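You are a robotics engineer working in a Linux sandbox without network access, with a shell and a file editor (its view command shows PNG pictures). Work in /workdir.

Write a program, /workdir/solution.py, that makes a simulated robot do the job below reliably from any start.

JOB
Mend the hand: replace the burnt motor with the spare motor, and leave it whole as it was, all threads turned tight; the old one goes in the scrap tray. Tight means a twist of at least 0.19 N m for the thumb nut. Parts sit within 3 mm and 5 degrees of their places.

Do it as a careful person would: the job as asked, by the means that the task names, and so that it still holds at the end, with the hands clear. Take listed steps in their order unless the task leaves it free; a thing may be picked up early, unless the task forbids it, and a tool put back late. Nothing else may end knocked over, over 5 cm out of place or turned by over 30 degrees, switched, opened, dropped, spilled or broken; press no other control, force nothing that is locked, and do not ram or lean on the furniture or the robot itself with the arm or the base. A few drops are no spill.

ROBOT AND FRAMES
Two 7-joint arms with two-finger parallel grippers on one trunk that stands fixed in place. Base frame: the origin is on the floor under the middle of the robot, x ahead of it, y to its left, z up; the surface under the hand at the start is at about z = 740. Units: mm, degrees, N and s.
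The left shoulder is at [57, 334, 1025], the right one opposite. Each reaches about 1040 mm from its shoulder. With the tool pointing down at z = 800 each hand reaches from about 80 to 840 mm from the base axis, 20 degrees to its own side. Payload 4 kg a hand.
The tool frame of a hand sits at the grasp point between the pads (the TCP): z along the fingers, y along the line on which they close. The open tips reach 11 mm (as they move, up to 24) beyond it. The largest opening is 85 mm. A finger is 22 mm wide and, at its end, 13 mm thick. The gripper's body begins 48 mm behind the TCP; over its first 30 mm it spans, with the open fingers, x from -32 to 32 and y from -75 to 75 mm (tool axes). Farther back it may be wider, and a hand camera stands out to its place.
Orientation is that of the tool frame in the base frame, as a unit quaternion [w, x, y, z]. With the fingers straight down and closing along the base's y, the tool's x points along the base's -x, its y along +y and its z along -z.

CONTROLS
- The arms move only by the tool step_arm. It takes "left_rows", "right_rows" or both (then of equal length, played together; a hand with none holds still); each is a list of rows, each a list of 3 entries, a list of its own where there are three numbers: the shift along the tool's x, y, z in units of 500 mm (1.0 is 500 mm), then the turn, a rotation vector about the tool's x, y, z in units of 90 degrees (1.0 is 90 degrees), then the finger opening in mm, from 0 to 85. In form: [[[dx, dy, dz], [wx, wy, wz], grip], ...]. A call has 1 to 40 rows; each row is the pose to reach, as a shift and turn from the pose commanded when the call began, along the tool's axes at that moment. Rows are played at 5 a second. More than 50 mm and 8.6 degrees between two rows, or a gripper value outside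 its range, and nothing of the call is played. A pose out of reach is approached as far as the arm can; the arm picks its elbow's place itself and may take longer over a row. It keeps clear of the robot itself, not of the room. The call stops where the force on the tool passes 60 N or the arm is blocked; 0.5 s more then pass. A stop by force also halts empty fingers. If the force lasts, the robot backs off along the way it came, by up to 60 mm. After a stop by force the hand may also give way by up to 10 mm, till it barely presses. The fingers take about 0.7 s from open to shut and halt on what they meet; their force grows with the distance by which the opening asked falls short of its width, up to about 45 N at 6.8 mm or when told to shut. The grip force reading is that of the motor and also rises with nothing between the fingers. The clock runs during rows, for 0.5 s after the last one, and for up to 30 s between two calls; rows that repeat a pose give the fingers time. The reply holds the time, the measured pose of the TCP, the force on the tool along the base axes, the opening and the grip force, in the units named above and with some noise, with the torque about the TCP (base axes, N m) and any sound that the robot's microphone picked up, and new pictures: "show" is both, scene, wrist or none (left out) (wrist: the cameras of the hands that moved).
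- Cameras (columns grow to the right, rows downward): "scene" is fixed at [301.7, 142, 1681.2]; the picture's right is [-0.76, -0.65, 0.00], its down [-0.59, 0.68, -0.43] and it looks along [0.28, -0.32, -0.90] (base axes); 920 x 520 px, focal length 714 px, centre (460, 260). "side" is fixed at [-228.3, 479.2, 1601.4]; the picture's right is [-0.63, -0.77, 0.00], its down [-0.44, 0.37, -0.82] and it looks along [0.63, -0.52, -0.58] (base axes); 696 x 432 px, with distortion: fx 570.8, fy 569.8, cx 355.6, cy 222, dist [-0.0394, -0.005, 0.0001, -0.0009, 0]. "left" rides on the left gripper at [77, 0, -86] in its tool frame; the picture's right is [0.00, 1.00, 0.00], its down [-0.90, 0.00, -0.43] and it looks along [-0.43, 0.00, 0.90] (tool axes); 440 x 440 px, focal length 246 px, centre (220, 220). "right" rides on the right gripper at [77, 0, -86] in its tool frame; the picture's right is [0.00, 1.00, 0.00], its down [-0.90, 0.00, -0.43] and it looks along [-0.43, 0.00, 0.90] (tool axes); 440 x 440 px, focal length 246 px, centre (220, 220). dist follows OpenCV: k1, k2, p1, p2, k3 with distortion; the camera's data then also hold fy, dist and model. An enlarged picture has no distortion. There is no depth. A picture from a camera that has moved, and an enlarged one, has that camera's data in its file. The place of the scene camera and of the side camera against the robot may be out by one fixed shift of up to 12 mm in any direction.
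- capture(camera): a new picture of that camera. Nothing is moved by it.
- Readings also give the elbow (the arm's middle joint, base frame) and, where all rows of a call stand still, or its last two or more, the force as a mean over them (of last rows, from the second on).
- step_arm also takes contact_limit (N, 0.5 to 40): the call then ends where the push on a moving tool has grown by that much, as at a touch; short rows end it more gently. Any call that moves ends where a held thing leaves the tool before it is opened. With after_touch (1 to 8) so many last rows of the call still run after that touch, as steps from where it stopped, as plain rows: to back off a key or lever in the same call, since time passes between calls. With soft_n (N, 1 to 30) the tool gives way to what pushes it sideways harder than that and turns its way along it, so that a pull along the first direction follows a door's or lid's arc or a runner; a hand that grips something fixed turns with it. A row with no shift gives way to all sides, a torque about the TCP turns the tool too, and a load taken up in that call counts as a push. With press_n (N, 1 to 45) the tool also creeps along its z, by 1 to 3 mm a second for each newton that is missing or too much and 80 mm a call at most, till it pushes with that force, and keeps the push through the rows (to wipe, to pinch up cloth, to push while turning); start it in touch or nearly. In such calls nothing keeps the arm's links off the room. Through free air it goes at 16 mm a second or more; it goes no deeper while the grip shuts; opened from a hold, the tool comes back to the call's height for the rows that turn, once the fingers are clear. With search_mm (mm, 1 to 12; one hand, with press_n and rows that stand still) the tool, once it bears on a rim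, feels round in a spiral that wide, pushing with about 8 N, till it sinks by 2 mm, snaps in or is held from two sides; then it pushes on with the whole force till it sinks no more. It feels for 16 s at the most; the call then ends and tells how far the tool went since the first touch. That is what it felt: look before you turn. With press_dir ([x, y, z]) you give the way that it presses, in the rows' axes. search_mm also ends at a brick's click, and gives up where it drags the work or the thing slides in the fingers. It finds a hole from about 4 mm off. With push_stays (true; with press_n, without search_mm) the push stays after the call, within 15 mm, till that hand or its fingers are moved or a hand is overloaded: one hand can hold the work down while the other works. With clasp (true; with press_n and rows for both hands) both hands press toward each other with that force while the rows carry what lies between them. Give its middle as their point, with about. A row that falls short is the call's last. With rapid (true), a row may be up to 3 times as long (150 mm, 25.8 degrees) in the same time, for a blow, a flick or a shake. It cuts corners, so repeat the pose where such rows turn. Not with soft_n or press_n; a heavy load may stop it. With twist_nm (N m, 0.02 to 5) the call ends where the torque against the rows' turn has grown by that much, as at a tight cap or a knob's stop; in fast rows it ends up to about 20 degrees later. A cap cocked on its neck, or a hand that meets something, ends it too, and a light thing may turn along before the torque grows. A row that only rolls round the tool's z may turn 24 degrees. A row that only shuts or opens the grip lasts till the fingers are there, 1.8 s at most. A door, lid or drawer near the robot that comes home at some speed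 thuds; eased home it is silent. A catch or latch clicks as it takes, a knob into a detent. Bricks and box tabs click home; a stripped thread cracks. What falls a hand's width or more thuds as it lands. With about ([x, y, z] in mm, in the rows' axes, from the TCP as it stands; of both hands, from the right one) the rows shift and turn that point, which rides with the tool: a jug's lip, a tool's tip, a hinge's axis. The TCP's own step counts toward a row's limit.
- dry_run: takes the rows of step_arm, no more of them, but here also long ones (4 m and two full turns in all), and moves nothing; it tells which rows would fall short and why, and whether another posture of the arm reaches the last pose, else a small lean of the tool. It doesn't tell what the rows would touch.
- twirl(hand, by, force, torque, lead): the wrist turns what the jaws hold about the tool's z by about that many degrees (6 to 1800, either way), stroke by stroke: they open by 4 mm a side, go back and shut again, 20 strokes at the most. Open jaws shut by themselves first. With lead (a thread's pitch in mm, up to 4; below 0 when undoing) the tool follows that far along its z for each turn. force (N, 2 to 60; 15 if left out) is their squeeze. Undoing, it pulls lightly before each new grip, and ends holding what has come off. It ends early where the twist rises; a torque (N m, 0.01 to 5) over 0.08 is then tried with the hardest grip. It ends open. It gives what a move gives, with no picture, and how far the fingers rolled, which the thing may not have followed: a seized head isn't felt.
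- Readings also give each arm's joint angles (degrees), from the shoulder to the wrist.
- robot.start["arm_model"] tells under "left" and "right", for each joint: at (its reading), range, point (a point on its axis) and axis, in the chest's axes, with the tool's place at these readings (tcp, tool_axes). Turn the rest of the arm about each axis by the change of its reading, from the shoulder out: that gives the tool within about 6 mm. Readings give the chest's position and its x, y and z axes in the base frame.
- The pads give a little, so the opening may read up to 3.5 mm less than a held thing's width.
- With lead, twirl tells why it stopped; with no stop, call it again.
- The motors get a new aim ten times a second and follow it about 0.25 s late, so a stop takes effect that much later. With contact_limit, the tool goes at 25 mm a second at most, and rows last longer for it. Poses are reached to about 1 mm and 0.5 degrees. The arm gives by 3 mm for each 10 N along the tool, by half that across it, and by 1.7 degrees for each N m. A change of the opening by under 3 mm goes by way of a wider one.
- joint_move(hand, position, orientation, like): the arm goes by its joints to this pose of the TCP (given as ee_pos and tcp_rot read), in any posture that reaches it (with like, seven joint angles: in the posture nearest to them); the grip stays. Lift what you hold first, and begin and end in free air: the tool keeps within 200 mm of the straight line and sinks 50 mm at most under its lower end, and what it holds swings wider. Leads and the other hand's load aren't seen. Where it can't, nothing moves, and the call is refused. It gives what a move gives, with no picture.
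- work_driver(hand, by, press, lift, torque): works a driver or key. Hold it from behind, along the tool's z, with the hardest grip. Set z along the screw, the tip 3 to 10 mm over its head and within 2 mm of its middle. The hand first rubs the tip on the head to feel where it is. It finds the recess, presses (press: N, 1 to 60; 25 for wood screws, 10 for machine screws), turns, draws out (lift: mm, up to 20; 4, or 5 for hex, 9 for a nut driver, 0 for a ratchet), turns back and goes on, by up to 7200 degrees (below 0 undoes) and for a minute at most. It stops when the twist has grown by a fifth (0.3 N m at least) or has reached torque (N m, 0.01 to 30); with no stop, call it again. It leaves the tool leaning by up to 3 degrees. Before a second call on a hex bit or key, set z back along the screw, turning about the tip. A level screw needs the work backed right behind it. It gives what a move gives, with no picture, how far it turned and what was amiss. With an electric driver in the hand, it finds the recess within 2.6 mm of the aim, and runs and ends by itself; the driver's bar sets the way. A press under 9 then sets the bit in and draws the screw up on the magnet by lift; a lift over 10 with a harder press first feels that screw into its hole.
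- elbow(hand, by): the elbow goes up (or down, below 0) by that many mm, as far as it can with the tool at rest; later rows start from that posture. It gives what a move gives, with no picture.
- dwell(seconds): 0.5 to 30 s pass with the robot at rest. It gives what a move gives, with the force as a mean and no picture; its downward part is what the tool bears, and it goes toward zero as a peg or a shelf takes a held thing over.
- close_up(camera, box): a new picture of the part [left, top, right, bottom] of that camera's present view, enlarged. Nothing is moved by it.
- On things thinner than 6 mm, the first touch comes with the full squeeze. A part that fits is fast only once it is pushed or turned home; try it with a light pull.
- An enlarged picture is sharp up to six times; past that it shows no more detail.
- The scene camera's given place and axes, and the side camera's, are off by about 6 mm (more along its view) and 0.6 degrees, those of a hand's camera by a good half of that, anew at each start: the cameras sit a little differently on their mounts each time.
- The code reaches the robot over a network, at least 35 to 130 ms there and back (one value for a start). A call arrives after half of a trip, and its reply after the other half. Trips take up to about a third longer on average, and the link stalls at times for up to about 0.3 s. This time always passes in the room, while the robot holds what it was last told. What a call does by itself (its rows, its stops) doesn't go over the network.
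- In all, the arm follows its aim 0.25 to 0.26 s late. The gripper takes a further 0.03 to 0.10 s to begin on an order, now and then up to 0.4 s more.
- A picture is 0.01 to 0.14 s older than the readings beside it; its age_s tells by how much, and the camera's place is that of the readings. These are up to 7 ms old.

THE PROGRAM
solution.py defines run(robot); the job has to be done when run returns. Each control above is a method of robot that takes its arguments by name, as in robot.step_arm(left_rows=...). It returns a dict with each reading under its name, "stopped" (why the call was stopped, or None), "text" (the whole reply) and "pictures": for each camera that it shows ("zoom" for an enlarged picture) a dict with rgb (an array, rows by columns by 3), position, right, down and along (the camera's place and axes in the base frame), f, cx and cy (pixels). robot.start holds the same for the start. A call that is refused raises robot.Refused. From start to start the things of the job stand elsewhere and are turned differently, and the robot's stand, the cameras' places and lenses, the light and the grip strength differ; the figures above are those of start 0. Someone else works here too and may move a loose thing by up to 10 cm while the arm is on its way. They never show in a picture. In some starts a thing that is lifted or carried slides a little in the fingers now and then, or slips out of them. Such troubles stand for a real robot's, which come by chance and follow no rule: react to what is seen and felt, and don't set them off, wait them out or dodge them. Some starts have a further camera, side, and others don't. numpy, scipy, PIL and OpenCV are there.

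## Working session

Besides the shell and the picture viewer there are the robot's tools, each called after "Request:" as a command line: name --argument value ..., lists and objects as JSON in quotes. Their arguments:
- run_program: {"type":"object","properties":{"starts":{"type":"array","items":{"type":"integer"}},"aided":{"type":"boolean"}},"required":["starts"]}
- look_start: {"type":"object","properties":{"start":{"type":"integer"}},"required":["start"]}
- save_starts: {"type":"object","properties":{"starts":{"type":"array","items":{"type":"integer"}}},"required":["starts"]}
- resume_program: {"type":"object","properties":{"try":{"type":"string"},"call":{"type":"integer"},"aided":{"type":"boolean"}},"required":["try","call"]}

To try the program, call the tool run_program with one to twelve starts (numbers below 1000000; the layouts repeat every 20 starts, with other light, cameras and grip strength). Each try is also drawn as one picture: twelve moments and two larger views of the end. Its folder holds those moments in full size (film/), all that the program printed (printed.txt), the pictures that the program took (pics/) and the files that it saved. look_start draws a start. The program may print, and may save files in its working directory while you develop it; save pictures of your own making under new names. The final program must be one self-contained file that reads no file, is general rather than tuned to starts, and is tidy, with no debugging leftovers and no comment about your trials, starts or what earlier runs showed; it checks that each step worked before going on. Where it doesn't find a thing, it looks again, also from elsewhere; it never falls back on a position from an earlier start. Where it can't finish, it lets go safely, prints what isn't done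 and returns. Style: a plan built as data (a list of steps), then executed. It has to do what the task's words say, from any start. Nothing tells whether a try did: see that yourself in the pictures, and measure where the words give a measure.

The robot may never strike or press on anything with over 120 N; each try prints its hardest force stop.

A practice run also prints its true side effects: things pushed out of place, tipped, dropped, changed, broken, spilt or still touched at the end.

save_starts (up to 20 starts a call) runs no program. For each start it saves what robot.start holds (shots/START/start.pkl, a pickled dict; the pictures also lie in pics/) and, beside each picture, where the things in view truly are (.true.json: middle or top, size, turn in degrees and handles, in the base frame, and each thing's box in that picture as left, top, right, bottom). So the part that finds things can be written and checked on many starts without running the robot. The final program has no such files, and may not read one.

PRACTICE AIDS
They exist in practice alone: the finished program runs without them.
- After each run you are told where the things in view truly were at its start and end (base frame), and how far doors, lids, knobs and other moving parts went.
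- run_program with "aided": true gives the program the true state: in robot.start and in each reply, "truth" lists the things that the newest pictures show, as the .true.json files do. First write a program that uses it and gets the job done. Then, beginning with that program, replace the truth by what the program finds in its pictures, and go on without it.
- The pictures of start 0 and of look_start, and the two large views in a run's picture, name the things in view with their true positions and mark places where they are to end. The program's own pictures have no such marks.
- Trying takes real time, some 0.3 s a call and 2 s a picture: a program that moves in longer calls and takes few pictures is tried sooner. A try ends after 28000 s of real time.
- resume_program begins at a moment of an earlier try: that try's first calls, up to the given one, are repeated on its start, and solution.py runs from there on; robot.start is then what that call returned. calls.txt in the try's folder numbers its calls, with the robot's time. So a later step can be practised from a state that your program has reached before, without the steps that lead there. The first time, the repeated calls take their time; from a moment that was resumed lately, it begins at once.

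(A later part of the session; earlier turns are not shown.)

View /tmp/m69.png

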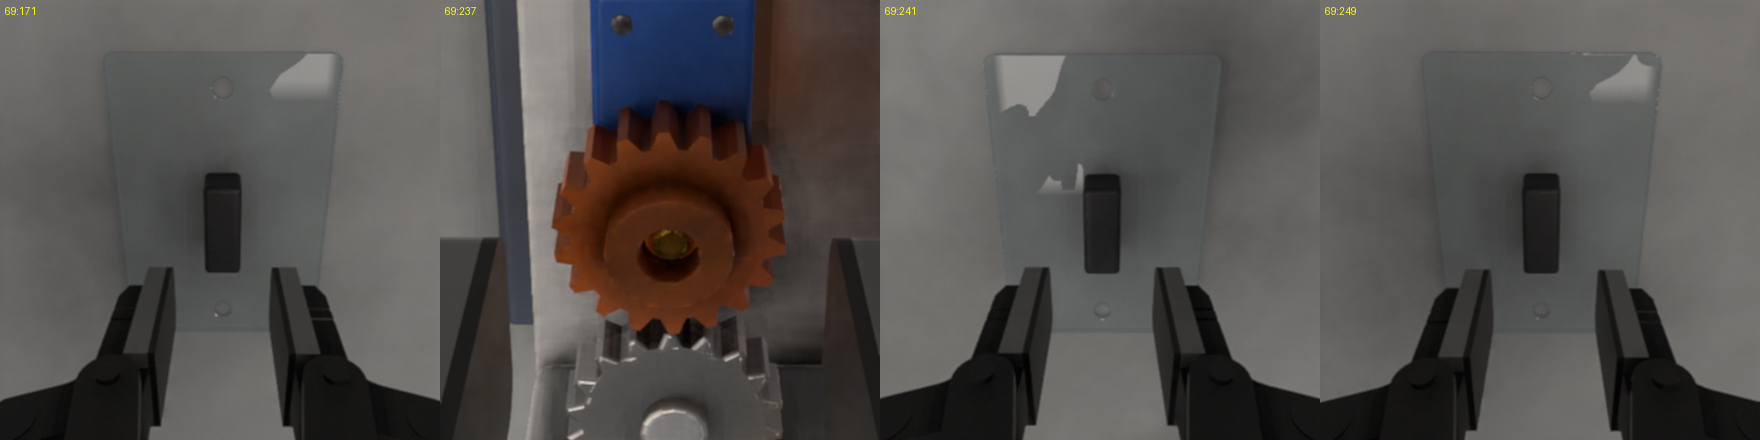

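Request:
run_program --starts '[76,77,78,79,80,81,82,83]' --aided false

```text
start 76: the program ran to its end; ended at 738 s after 337 calls; force stops 0; side effects: none; picture: runs/029_start76/film.png
truly, at the start (base frame, mm): finger motor middle [514.0, 164.0, 798.0], turned -90.0 degrees; spare motor middle [627.0, 349.0, 764.0], turned 174.0 degrees; drive gear middle [466.0, 155.0, 818.0], turned -90.0 degrees; drive gear middle [514.0, 155.0, 818.0], turned -90.0 degrees; gear guard middle [490.0, 157.0, 838.0], turned -90.0 degrees; thumb nut middle [490.0, 206.0, 838.0], turned -90.0 degrees; thumb nut middle [490.0, 108.0, 838.0], turned -90.0 degrees; burnt motor middle [466.0, 164.0, 798.0], turned -90.0 degrees; scrap tray top [450.0, -150.0, 744.0], turned -90.0 degrees; scrap tray middle [450.0, -150.0, 753.0], turned -90.0 degrees; leaflet middle [824.0, 258.0, 873.0], turned -82.0 degrees
truly, at the end (base frame, mm): finger motor middle [514.0, 164.0, 798.0], turned -90.0 degrees; spare motor middle [466.0, 164.0, 798.0], turned -90.0 degrees; drive gear middle [466.0, 155.0, 818.0], turned -90.0 degrees; drive gear middle [514.0, 155.0, 818.0], turned -90.0 degrees; gear guard middle [490.0, 156.0, 838.0], turned -90.0 degrees; thumb nut middle [490.0, 206.0, 838.0], turned -11.0 degrees; thumb nut middle [490.0, 108.0, 838.0], turned 4.0 degrees; burnt motor middle [451.0, -150.0, 768.0], turned -100.0 degrees; scrap tray top [450.0, -150.0, 744.0], turned -90.0 degrees
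done: bring the arms into their plain posture
done: survey the bench
done: calibrate the hand camera
done: tell the parts
done: take off the first nut
done: take off the second nut
done: take off the guard
done: take off the gear
done: put the burnt motor in the scrap tray
done: fit the spare motor
done: fit the gear
done: fit the guard
done: put on the first nut
the first nut is turned to 0.37 N m
done: tighten the first nut
done: put on the second nut
the second nut is turned to 0.36 N m
done: tighten the second nut
done: check the hand
done: take the arm away
the hand is mended

start 77: the program ran to its end; ended at 777 s after 358 calls; force stops 0; side effects: none; picture: runs/029_start77/film.png
truly, at the start (base frame, mm): finger motor middle [664.0, 214.0, 798.0], turned -90.0 degrees; spare motor middle [639.0, 422.0, 764.0], turned -87.0 degrees; drive gear middle [616.0, 205.0, 818.0], turned -90.0 degrees; drive gear middle [664.0, 205.0, 818.0], turned -90.0 degrees; gear guard middle [640.0, 207.0, 838.0], turned -90.0 degrees; thumb nut middle [640.0, 256.0, 838.0], turned -90.0 degrees; thumb nut middle [640.0, 158.0, 838.0], turned -90.0 degrees; burnt motor middle [616.0, 214.0, 798.0], turned -90.0 degrees; scrap tray top [600.0, -100.0, 744.0], turned -90.0 degrees; scrap tray middle [600.0, -100.0, 753.0], turned -90.0 degrees
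truly, at the end (base frame, mm): finger motor middle [664.0, 214.0, 798.0], turned -90.0 degrees; spare motor middle [616.0, 214.0, 798.0], turned -90.0 degrees; drive gear middle [616.0, 205.0, 818.0], turned -90.0 degrees; drive gear middle [664.0, 205.0, 818.0], turned -90.0 degrees; gear guard middle [641.0, 206.0, 838.0], turned -90.0 degrees; thumb nut middle [640.0, 256.0, 838.0], turned 48.0 degrees; thumb nut middle [640.0, 158.0, 838.0], turned 85.0 degrees; burnt motor middle [601.0, -101.0, 768.0], turned -100.0 degrees; scrap tray top [600.0, -100.0, 744.0], turned -90.0 degrees
done: bring the arms into their plain posture
done: survey the bench
done: calibrate the hand camera
done: tell the parts
done: take off the first nut
trouble (take off the second nut): the second nut slipped out of the fingers
done: take off the second nut
done: take off the guard
done: take off the gear
done: put the burnt motor in the scrap tray
done: fit the spare motor
done: fit the gear
done: fit the guard
done: put on the first nut
the first nut is turned to 0.39 N m
done: tighten the first nut
done: put on the second nut
the second nut is turned to 0.42 N m
done: tighten the second nut
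done: check the hand
done: take the arm away
the hand is mended

start 78: the program ran to its end; ended at 768 s after 346 calls; force stops 0; side effects: none; picture: runs/029_start78/film.png
truly, at the start (base frame, mm): finger motor middle [714.0, 114.0, 798.0], turned -90.0 degrees; spare motor middle [823.0, 369.0, 764.0], turned -133.0 degrees; drive gear middle [666.0, 105.0, 818.0], turned -90.0 degrees; drive gear middle [714.0, 105.0, 818.0], turned -90.0 degrees; gear guard middle [690.0, 107.0, 838.0], turned -90.0 degrees; thumb nut middle [690.0, 156.0, 838.0], turned -90.0 degrees; thumb nut middle [690.0, 58.0, 838.0], turned -90.0 degrees; burnt motor middle [666.0, 114.0, 798.0], turned -90.0 degrees; scrap tray top [650.0, -200.0, 744.0], turned -90.0 degrees; scrap tray middle [650.0, -200.0, 753.0], turned -90.0 degrees
truly, at the end (base frame, mm): finger motor middle [714.0, 114.0, 798.0], turned -90.0 degrees; spare motor middle [666.0, 114.0, 798.0], turned -90.0 degrees; drive gear middle [666.0, 106.0, 818.0], turned -90.0 degrees; drive gear middle [714.0, 105.0, 818.0], turned -90.0 degrees; gear guard middle [691.0, 106.0, 838.0], turned -90.0 degrees; thumb nut middle [690.0, 156.0, 838.0], turned 169.0 degrees; thumb nut middle [690.0, 58.0, 838.0], turned 71.0 degrees; burnt motor middle [651.0, -202.0, 768.0], turned -79.0 degrees; scrap tray top [650.0, -200.0, 744.0], turned -90.0 degrees
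done: bring the arms into their plain posture
done: survey the bench
done: calibrate the hand camera
done: tell the parts
done: take off the first nut
done: take off the second nut
done: take off the guard
done: take off the gear
done: put the burnt motor in the scrap tray
trouble (fit the spare motor): the spare motor slipped out of the fingers
done: fit the spare motor
done: fit the gear
done: fit the guard
done: put on the first nut
the first nut is turned to 0.36 N m
done: tighten the first nut
done: put on the second nut
the second nut is turned to 0.35 N m
done: tighten the second nut
done: check the hand
done: take the arm away
the hand is mended

start 79: the program ran to its end; ended at 800 s after 369 calls; force stops 0; side effects: none; picture: runs/029_start79/film.png
truly, at the start (base frame, mm): finger motor middle [614.0, 64.0, 798.0], turned -90.0 degrees; spare motor middle [702.0, 125.0, 764.0], turned -102.0 degrees; drive gear middle [566.0, 55.0, 818.0], turned -90.0 degrees; drive gear middle [614.0, 55.0, 818.0], turned -90.0 degrees; gear guard middle [590.0, 57.0, 838.0], turned -90.0 degrees; thumb nut middle [590.0, 106.0, 838.0], turned -90.0 degrees; thumb nut middle [590.0, 8.0, 838.0], turned -90.0 degrees; burnt motor middle [566.0, 64.0, 798.0], turned -90.0 degrees; scrap tray top [550.0, -250.0, 744.0], turned -90.0 degrees; scrap tray middle [550.0, -250.0, 753.0], turned -90.0 degrees
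truly, at the end (base frame, mm): finger motor middle [614.0, 64.0, 798.0], turned -90.0 degrees; spare motor middle [566.0, 64.0, 798.0], turned -90.0 degrees; drive gear middle [566.0, 54.0, 818.0], turned -90.0 degrees; drive gear middle [614.0, 55.0, 818.0], turned -90.0 degrees; gear guard middle [590.0, 56.0, 838.0], turned -90.0 degrees; thumb nut middle [590.0, 106.0, 838.0], turned 176.0 degrees; thumb nut middle [590.0, 8.0, 838.0], turned -4.0 degrees; burnt motor middle [550.0, -244.0, 768.0], turned -79.0 degrees; scrap tray top [550.0, -250.0, 744.0], turned -90.0 degrees
done: bring the arms into their plain posture
done: survey the bench
done: calibrate the hand camera
done: tell the parts
done: take off the first nut
done: take off the second nut
done: take off the guard
done: take off the gear
done: put the burnt motor in the scrap tray
done: fit the spare motor
trouble (fit the gear): the gear slipped out of the fingers
trouble (fit the gear): the fingers shut to 0.1 mm, not on the gear
done: fit the gear
done: fit the guard
done: put on the first nut
the first nut is turned to 0.35 N m
done: tighten the first nut
done: put on the second nut
the second nut is turned to 0.36 N m
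done: tighten the second nut
done: check the hand
done: take the arm away
the hand is mended

start 80: the program ran to its end; ended at 759 s after 349 calls; force stops 0; side effects: none; picture: runs/029_start80/film.png
truly, at the start (base frame, mm): finger motor middle [614.0, 64.0, 798.0], turned -90.0 degrees; spare motor middle [526.0, -18.0, 764.0], turned -18.0 degrees; drive gear middle [566.0, 55.0, 818.0], turned -90.0 degrees; drive gear middle [614.0, 55.0, 818.0], turned -90.0 degrees; gear guard middle [590.0, 57.0, 838.0], turned -90.0 degrees; thumb nut middle [590.0, 106.0, 838.0], turned -90.0 degrees; thumb nut middle [590.0, 8.0, 838.0], turned -90.0 degrees; burnt motor middle [566.0, 64.0, 798.0], turned -90.0 degrees; scrap tray top [550.0, -250.0, 744.0], turned -90.0 degrees; scrap tray middle [550.0, -250.0, 753.0], turned -90.0 degrees
truly, at the end (base frame, mm): finger motor middle [614.0, 64.0, 798.0], turned -90.0 degrees; spare motor middle [566.0, 64.0, 798.0], turned -90.0 degrees; drive gear middle [567.0, 54.0, 818.0], turned -90.0 degrees; drive gear middle [614.0, 55.0, 818.0], turned -90.0 degrees; gear guard middle [590.0, 56.0, 838.0], turned -90.0 degrees; thumb nut middle [590.0, 106.0, 838.0], turned 6.0 degrees; thumb nut middle [590.0, 8.0, 838.0], turned -32.0 degrees; burnt motor middle [549.0, -245.0, 768.0], turned -80.0 degrees; scrap tray top [550.0, -250.0, 744.0], turned -90.0 degrees
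done: bring the arms into their plain posture
done: survey the bench
done: calibrate the hand camera
done: tell the parts
done: take off the first nut
done: take off the second nut
done: take off the guard
done: take off the gear
done: put the burnt motor in the scrap tray
done: fit the spare motor
done: fit the gear
done: fit the guard
done: put on the first nut
the first nut is turned to 0.35 N m
done: tighten the first nut
done: put on the second nut
the second nut is turned to 0.36 N m
done: tighten the second nut
done: check the hand
done: take the arm away
the hand is mended

start 81: the program ran to its end; ended at 774 s after 356 calls; force stops 0; side effects: none; picture: runs/029_start81/film.png
truly, at the start (base frame, mm): finger motor middle [614.0, 164.0, 798.0], turned -90.0 degrees; spare motor middle [554.0, 348.0, 764.0], turned -171.0 degrees; drive gear middle [566.0, 155.0, 818.0], turned -90.0 degrees; drive gear middle [614.0, 155.0, 818.0], turned -90.0 degrees; gear guard middle [590.0, 157.0, 838.0], turned -90.0 degrees; thumb nut middle [590.0, 206.0, 838.0], turned -90.0 degrees; thumb nut middle [590.0, 108.0, 838.0], turned -90.0 degrees; burnt motor middle [566.0, 164.0, 798.0], turned -90.0 degrees; scrap tray top [550.0, -150.0, 744.0], turned -90.0 degrees; scrap tray middle [550.0, -150.0, 753.0], turned -90.0 degrees
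truly, at the end (base frame, mm): finger motor middle [614.0, 164.0, 798.0], turned -90.0 degrees; spare motor middle [566.0, 164.0, 798.0], turned -90.0 degrees; drive gear middle [567.0, 154.0, 818.0], turned -90.0 degrees; drive gear middle [614.0, 155.0, 818.0], turned -90.0 degrees; gear guard middle [591.0, 156.0, 838.0], turned -90.0 degrees; thumb nut middle [590.0, 206.0, 838.0], turned -120.0 degrees; thumb nut middle [590.0, 108.0, 838.0], turned -154.0 degrees; burnt motor middle [551.0, -149.0, 768.0], turned -80.0 degrees; scrap tray top [550.0, -150.0, 744.0], turned -90.0 degrees
done: bring the arms into their plain posture
done: survey the bench
done: calibrate the hand camera
done: tell the parts
done: take off the first nut
done: take off the second nut
done: take off the guard
done: take off the gear
done: put the burnt motor in the scrap tray
done: fit the spare motor
done: fit the gear
done: fit the guard
done: put on the first nut
the first nut is turned to 0.35 N m
done: tighten the first nut
trouble (put on the second nut): the second nut slipped out of the fingers
done: put on the second nut
the second nut is turned to 0.38 N m
done: tighten the second nut
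done: check the hand
done: take the arm away
the hand is mended

start 82: the program ran to its end; ended at 830 s after 406 calls; force stops 0; side effects: none; picture: runs/029_start82/film.png
truly, at the start (base frame, mm): finger motor middle [564.0, 114.0, 798.0], turned -90.0 degrees; spare motor middle [395.0, 362.0, 764.0], turned 126.0 degrees; drive gear middle [516.0, 105.0, 818.0], turned -90.0 degrees; drive gear middle [564.0, 105.0, 818.0], turned -90.0 degrees; gear guard middle [540.0, 107.0, 838.0], turned -90.0 degrees; thumb nut middle [540.0, 156.0, 838.0], turned -90.0 degrees; thumb nut middle [540.0, 58.0, 838.0], turned -90.0 degrees; burnt motor middle [516.0, 114.0, 798.0], turned -90.0 degrees; scrap tray top [500.0, -200.0, 744.0], turned -90.0 degrees; scrap tray middle [500.0, -200.0, 753.0], turned -90.0 degrees
truly, at the end (base frame, mm): finger motor middle [564.0, 114.0, 798.0], turned -90.0 degrees; spare motor middle [516.0, 114.0, 798.0], turned -90.0 degrees; drive gear middle [517.0, 106.0, 818.0], turned -90.0 degrees; drive gear middle [564.0, 105.0, 818.0], turned -90.0 degrees; gear guard middle [539.0, 107.0, 838.0], turned -90.0 degrees; thumb nut middle [540.0, 156.0, 838.0], turned -136.0 degrees; thumb nut middle [540.0, 58.0, 838.0], turned 18.0 degrees; burnt motor middle [499.0, -200.0, 768.0], turned -100.0 degrees; scrap tray top [500.0, -200.0, 744.0], turned -90.0 degrees
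done: bring the arms into their plain posture
done: survey the bench
trouble (calibrate the hand camera): the arm fell short of its goal
done: calibrate the hand camera
done: tell the parts
done: take off the first nut
done: take off the second nut
done: take off the guard
done: take off the gear
done: put the burnt motor in the scrap tray
done: fit the spare motor
done: fit the gear
done: fit the guard
done: put on the first nut
the first nut is turned to 0.32 N m
done: tighten the first nut
done: put on the second nut
the second nut is turned to 0.36 N m
done: tighten the second nut
done: check the hand
done: take the arm away
the hand is mended

start 83: the program ran to its end; ended at 730 s after 336 calls; force stops 0; side effects: none; picture: runs/029_start83/film.png
truly, at the start (base frame, mm): finger motor middle [614.0, 114.0, 798.0], turned -90.0 degrees; spare motor middle [451.0, 33.0, 764.0], turned -54.0 degrees; drive gear middle [566.0, 105.0, 818.0], turned -90.0 degrees; drive gear middle [614.0, 105.0, 818.0], turned -90.0 degrees; gear guard middle [590.0, 107.0, 838.0], turned -90.0 degrees; thumb nut middle [590.0, 156.0, 838.0], turned -90.0 degrees; thumb nut middle [590.0, 58.0, 838.0], turned -90.0 degrees; burnt motor middle [566.0, 114.0, 798.0], turned -90.0 degrees; scrap tray top [550.0, -200.0, 744.0], turned -90.0 degrees; scrap tray middle [550.0, -200.0, 753.0], turned -90.0 degrees
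truly, at the end (base frame, mm): finger motor middle [614.0, 114.0, 798.0], turned -90.0 degrees; spare motor middle [566.0, 114.0, 798.0], turned -90.0 degrees; drive gear middle [566.0, 105.0, 818.0], turned -90.0 degrees; drive gear middle [614.0, 105.0, 818.0], turned -90.0 degrees; gear guard middle [591.0, 106.0, 838.0], turned -90.0 degrees; thumb nut middle [590.0, 156.0, 838.0], turned 100.0 degrees; thumb nut middle [590.0, 58.0, 838.0], turned -32.0 degrees; burnt motor middle [549.0, -197.0, 768.0], turned -61.0 degrees; scrap tray top [550.0, -200.0, 744.0], turned -90.0 degrees
done: bring the arms into their plain posture
done: survey the bench
done: calibrate the hand camera
done: tell the parts
done: take off the first nut
done: take off the second nut
done: take off the guard
done: take off the gear
done: put the burnt motor in the scrap tray
done: fit the spare motor
done: fit the gear
done: fit the guard
done: put on the first nut
the first nut is turned to 0.37 N m
done: tighten the first nut
done: put on the second nut
the second nut is turned to 0.37 N m
done: tighten the second nut
done: check the hand
done: take the arm away
the hand is mended
```

```bash
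cd /workdir/runs; python3 - <<'P'
from PIL import Image, ImageDraw
import glob
ims=[]
for s in range(76,84):
    f=sorted(glob.glob(f'/workdir/runs/029_start{s}/film/*.png'))[-1]
    im=Image.open(f).convert('RGB'); im=im.resize((613,347)); ImageDraw.Draw(im).text((5,5),str(s),fill=(255,255,0)); ims.append(im)
M=Image.new('RGB',(613*3,347*3))
for k,im in enumerate(ims): M.paste(im,((k%3)*613,(k//3)*347))
M.save('/tmp/ends.png')
P
grep trouble 02[89]_*/printed.txt | sed 's/\/printed.txt//'; echo; echo slips $(grep -h slipped 02[89]_*/printed.txt | wc -l) in $(grep -l slipped 02[89]_*/printed.txt | wc -l); grep -h "turned to" 02[89]_*/printed.txt | awk '{print $7}' | sort | sed -n '1p;$p'; cmp /workdir/solution.py 029_start83/solution.py && echo same
```

```text
028_start64:trouble (put on the second nut): the second nut slipped out of the fingers
028_start69:trouble (fit the guard): the fingers didn't get round the guard
028_start70:trouble (put on the first nut): the first nut slipped out of the fingers
028_start71:trouble (take off the second nut): the second nut slipped out of the fingers
028_start71:trouble (take off the second nut): the second nut slipped out of the fingers
028_start71:trouble (take off the guard): the guard slipped out of the fingers
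028_start72:trouble (fit the spare motor): the spare motor doesn't go home
028_start73:trouble (take off the second nut): the second nut slipped out of the fingers
028_start73:trouble (take off the guard): the guard slipped out of the fingers
028_start73:trouble (put on the first nut): the first nut slipped out of the fingers
029_start77:trouble (take off the second nut): the second nut slipped out of the fingers
029_start78:trouble (fit the spare motor): the spare motor slipped out of the fingers
029_start79:trouble (fit the gear): the gear slipped out of the fingers
029_start79:trouble (fit the gear): the fingers shut to 0.1 mm, not on the gear
029_start81:trouble (put on the second nut): the second nut slipped out of the fingers
029_start82:trouble (calibrate the hand camera): the arm fell short of its goal

slips 12 in 8
0.30
0.42
same
```

View /tmp/ends.png

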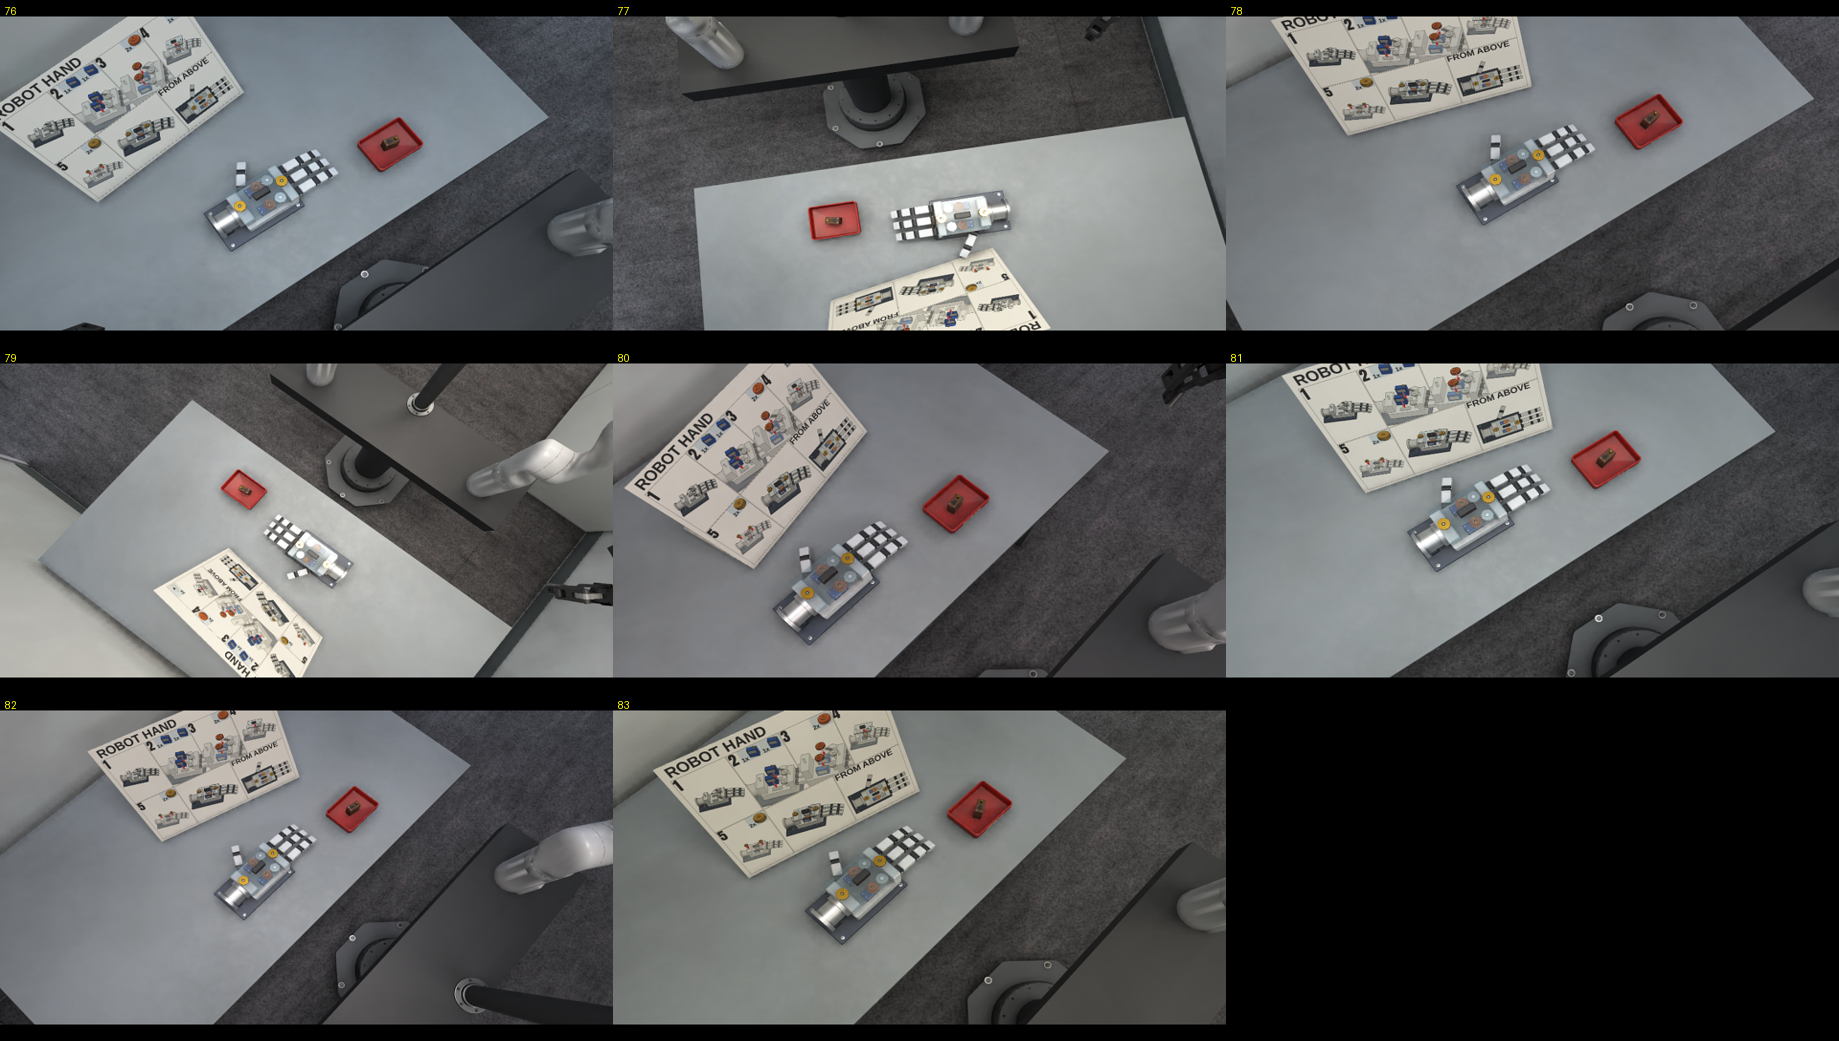

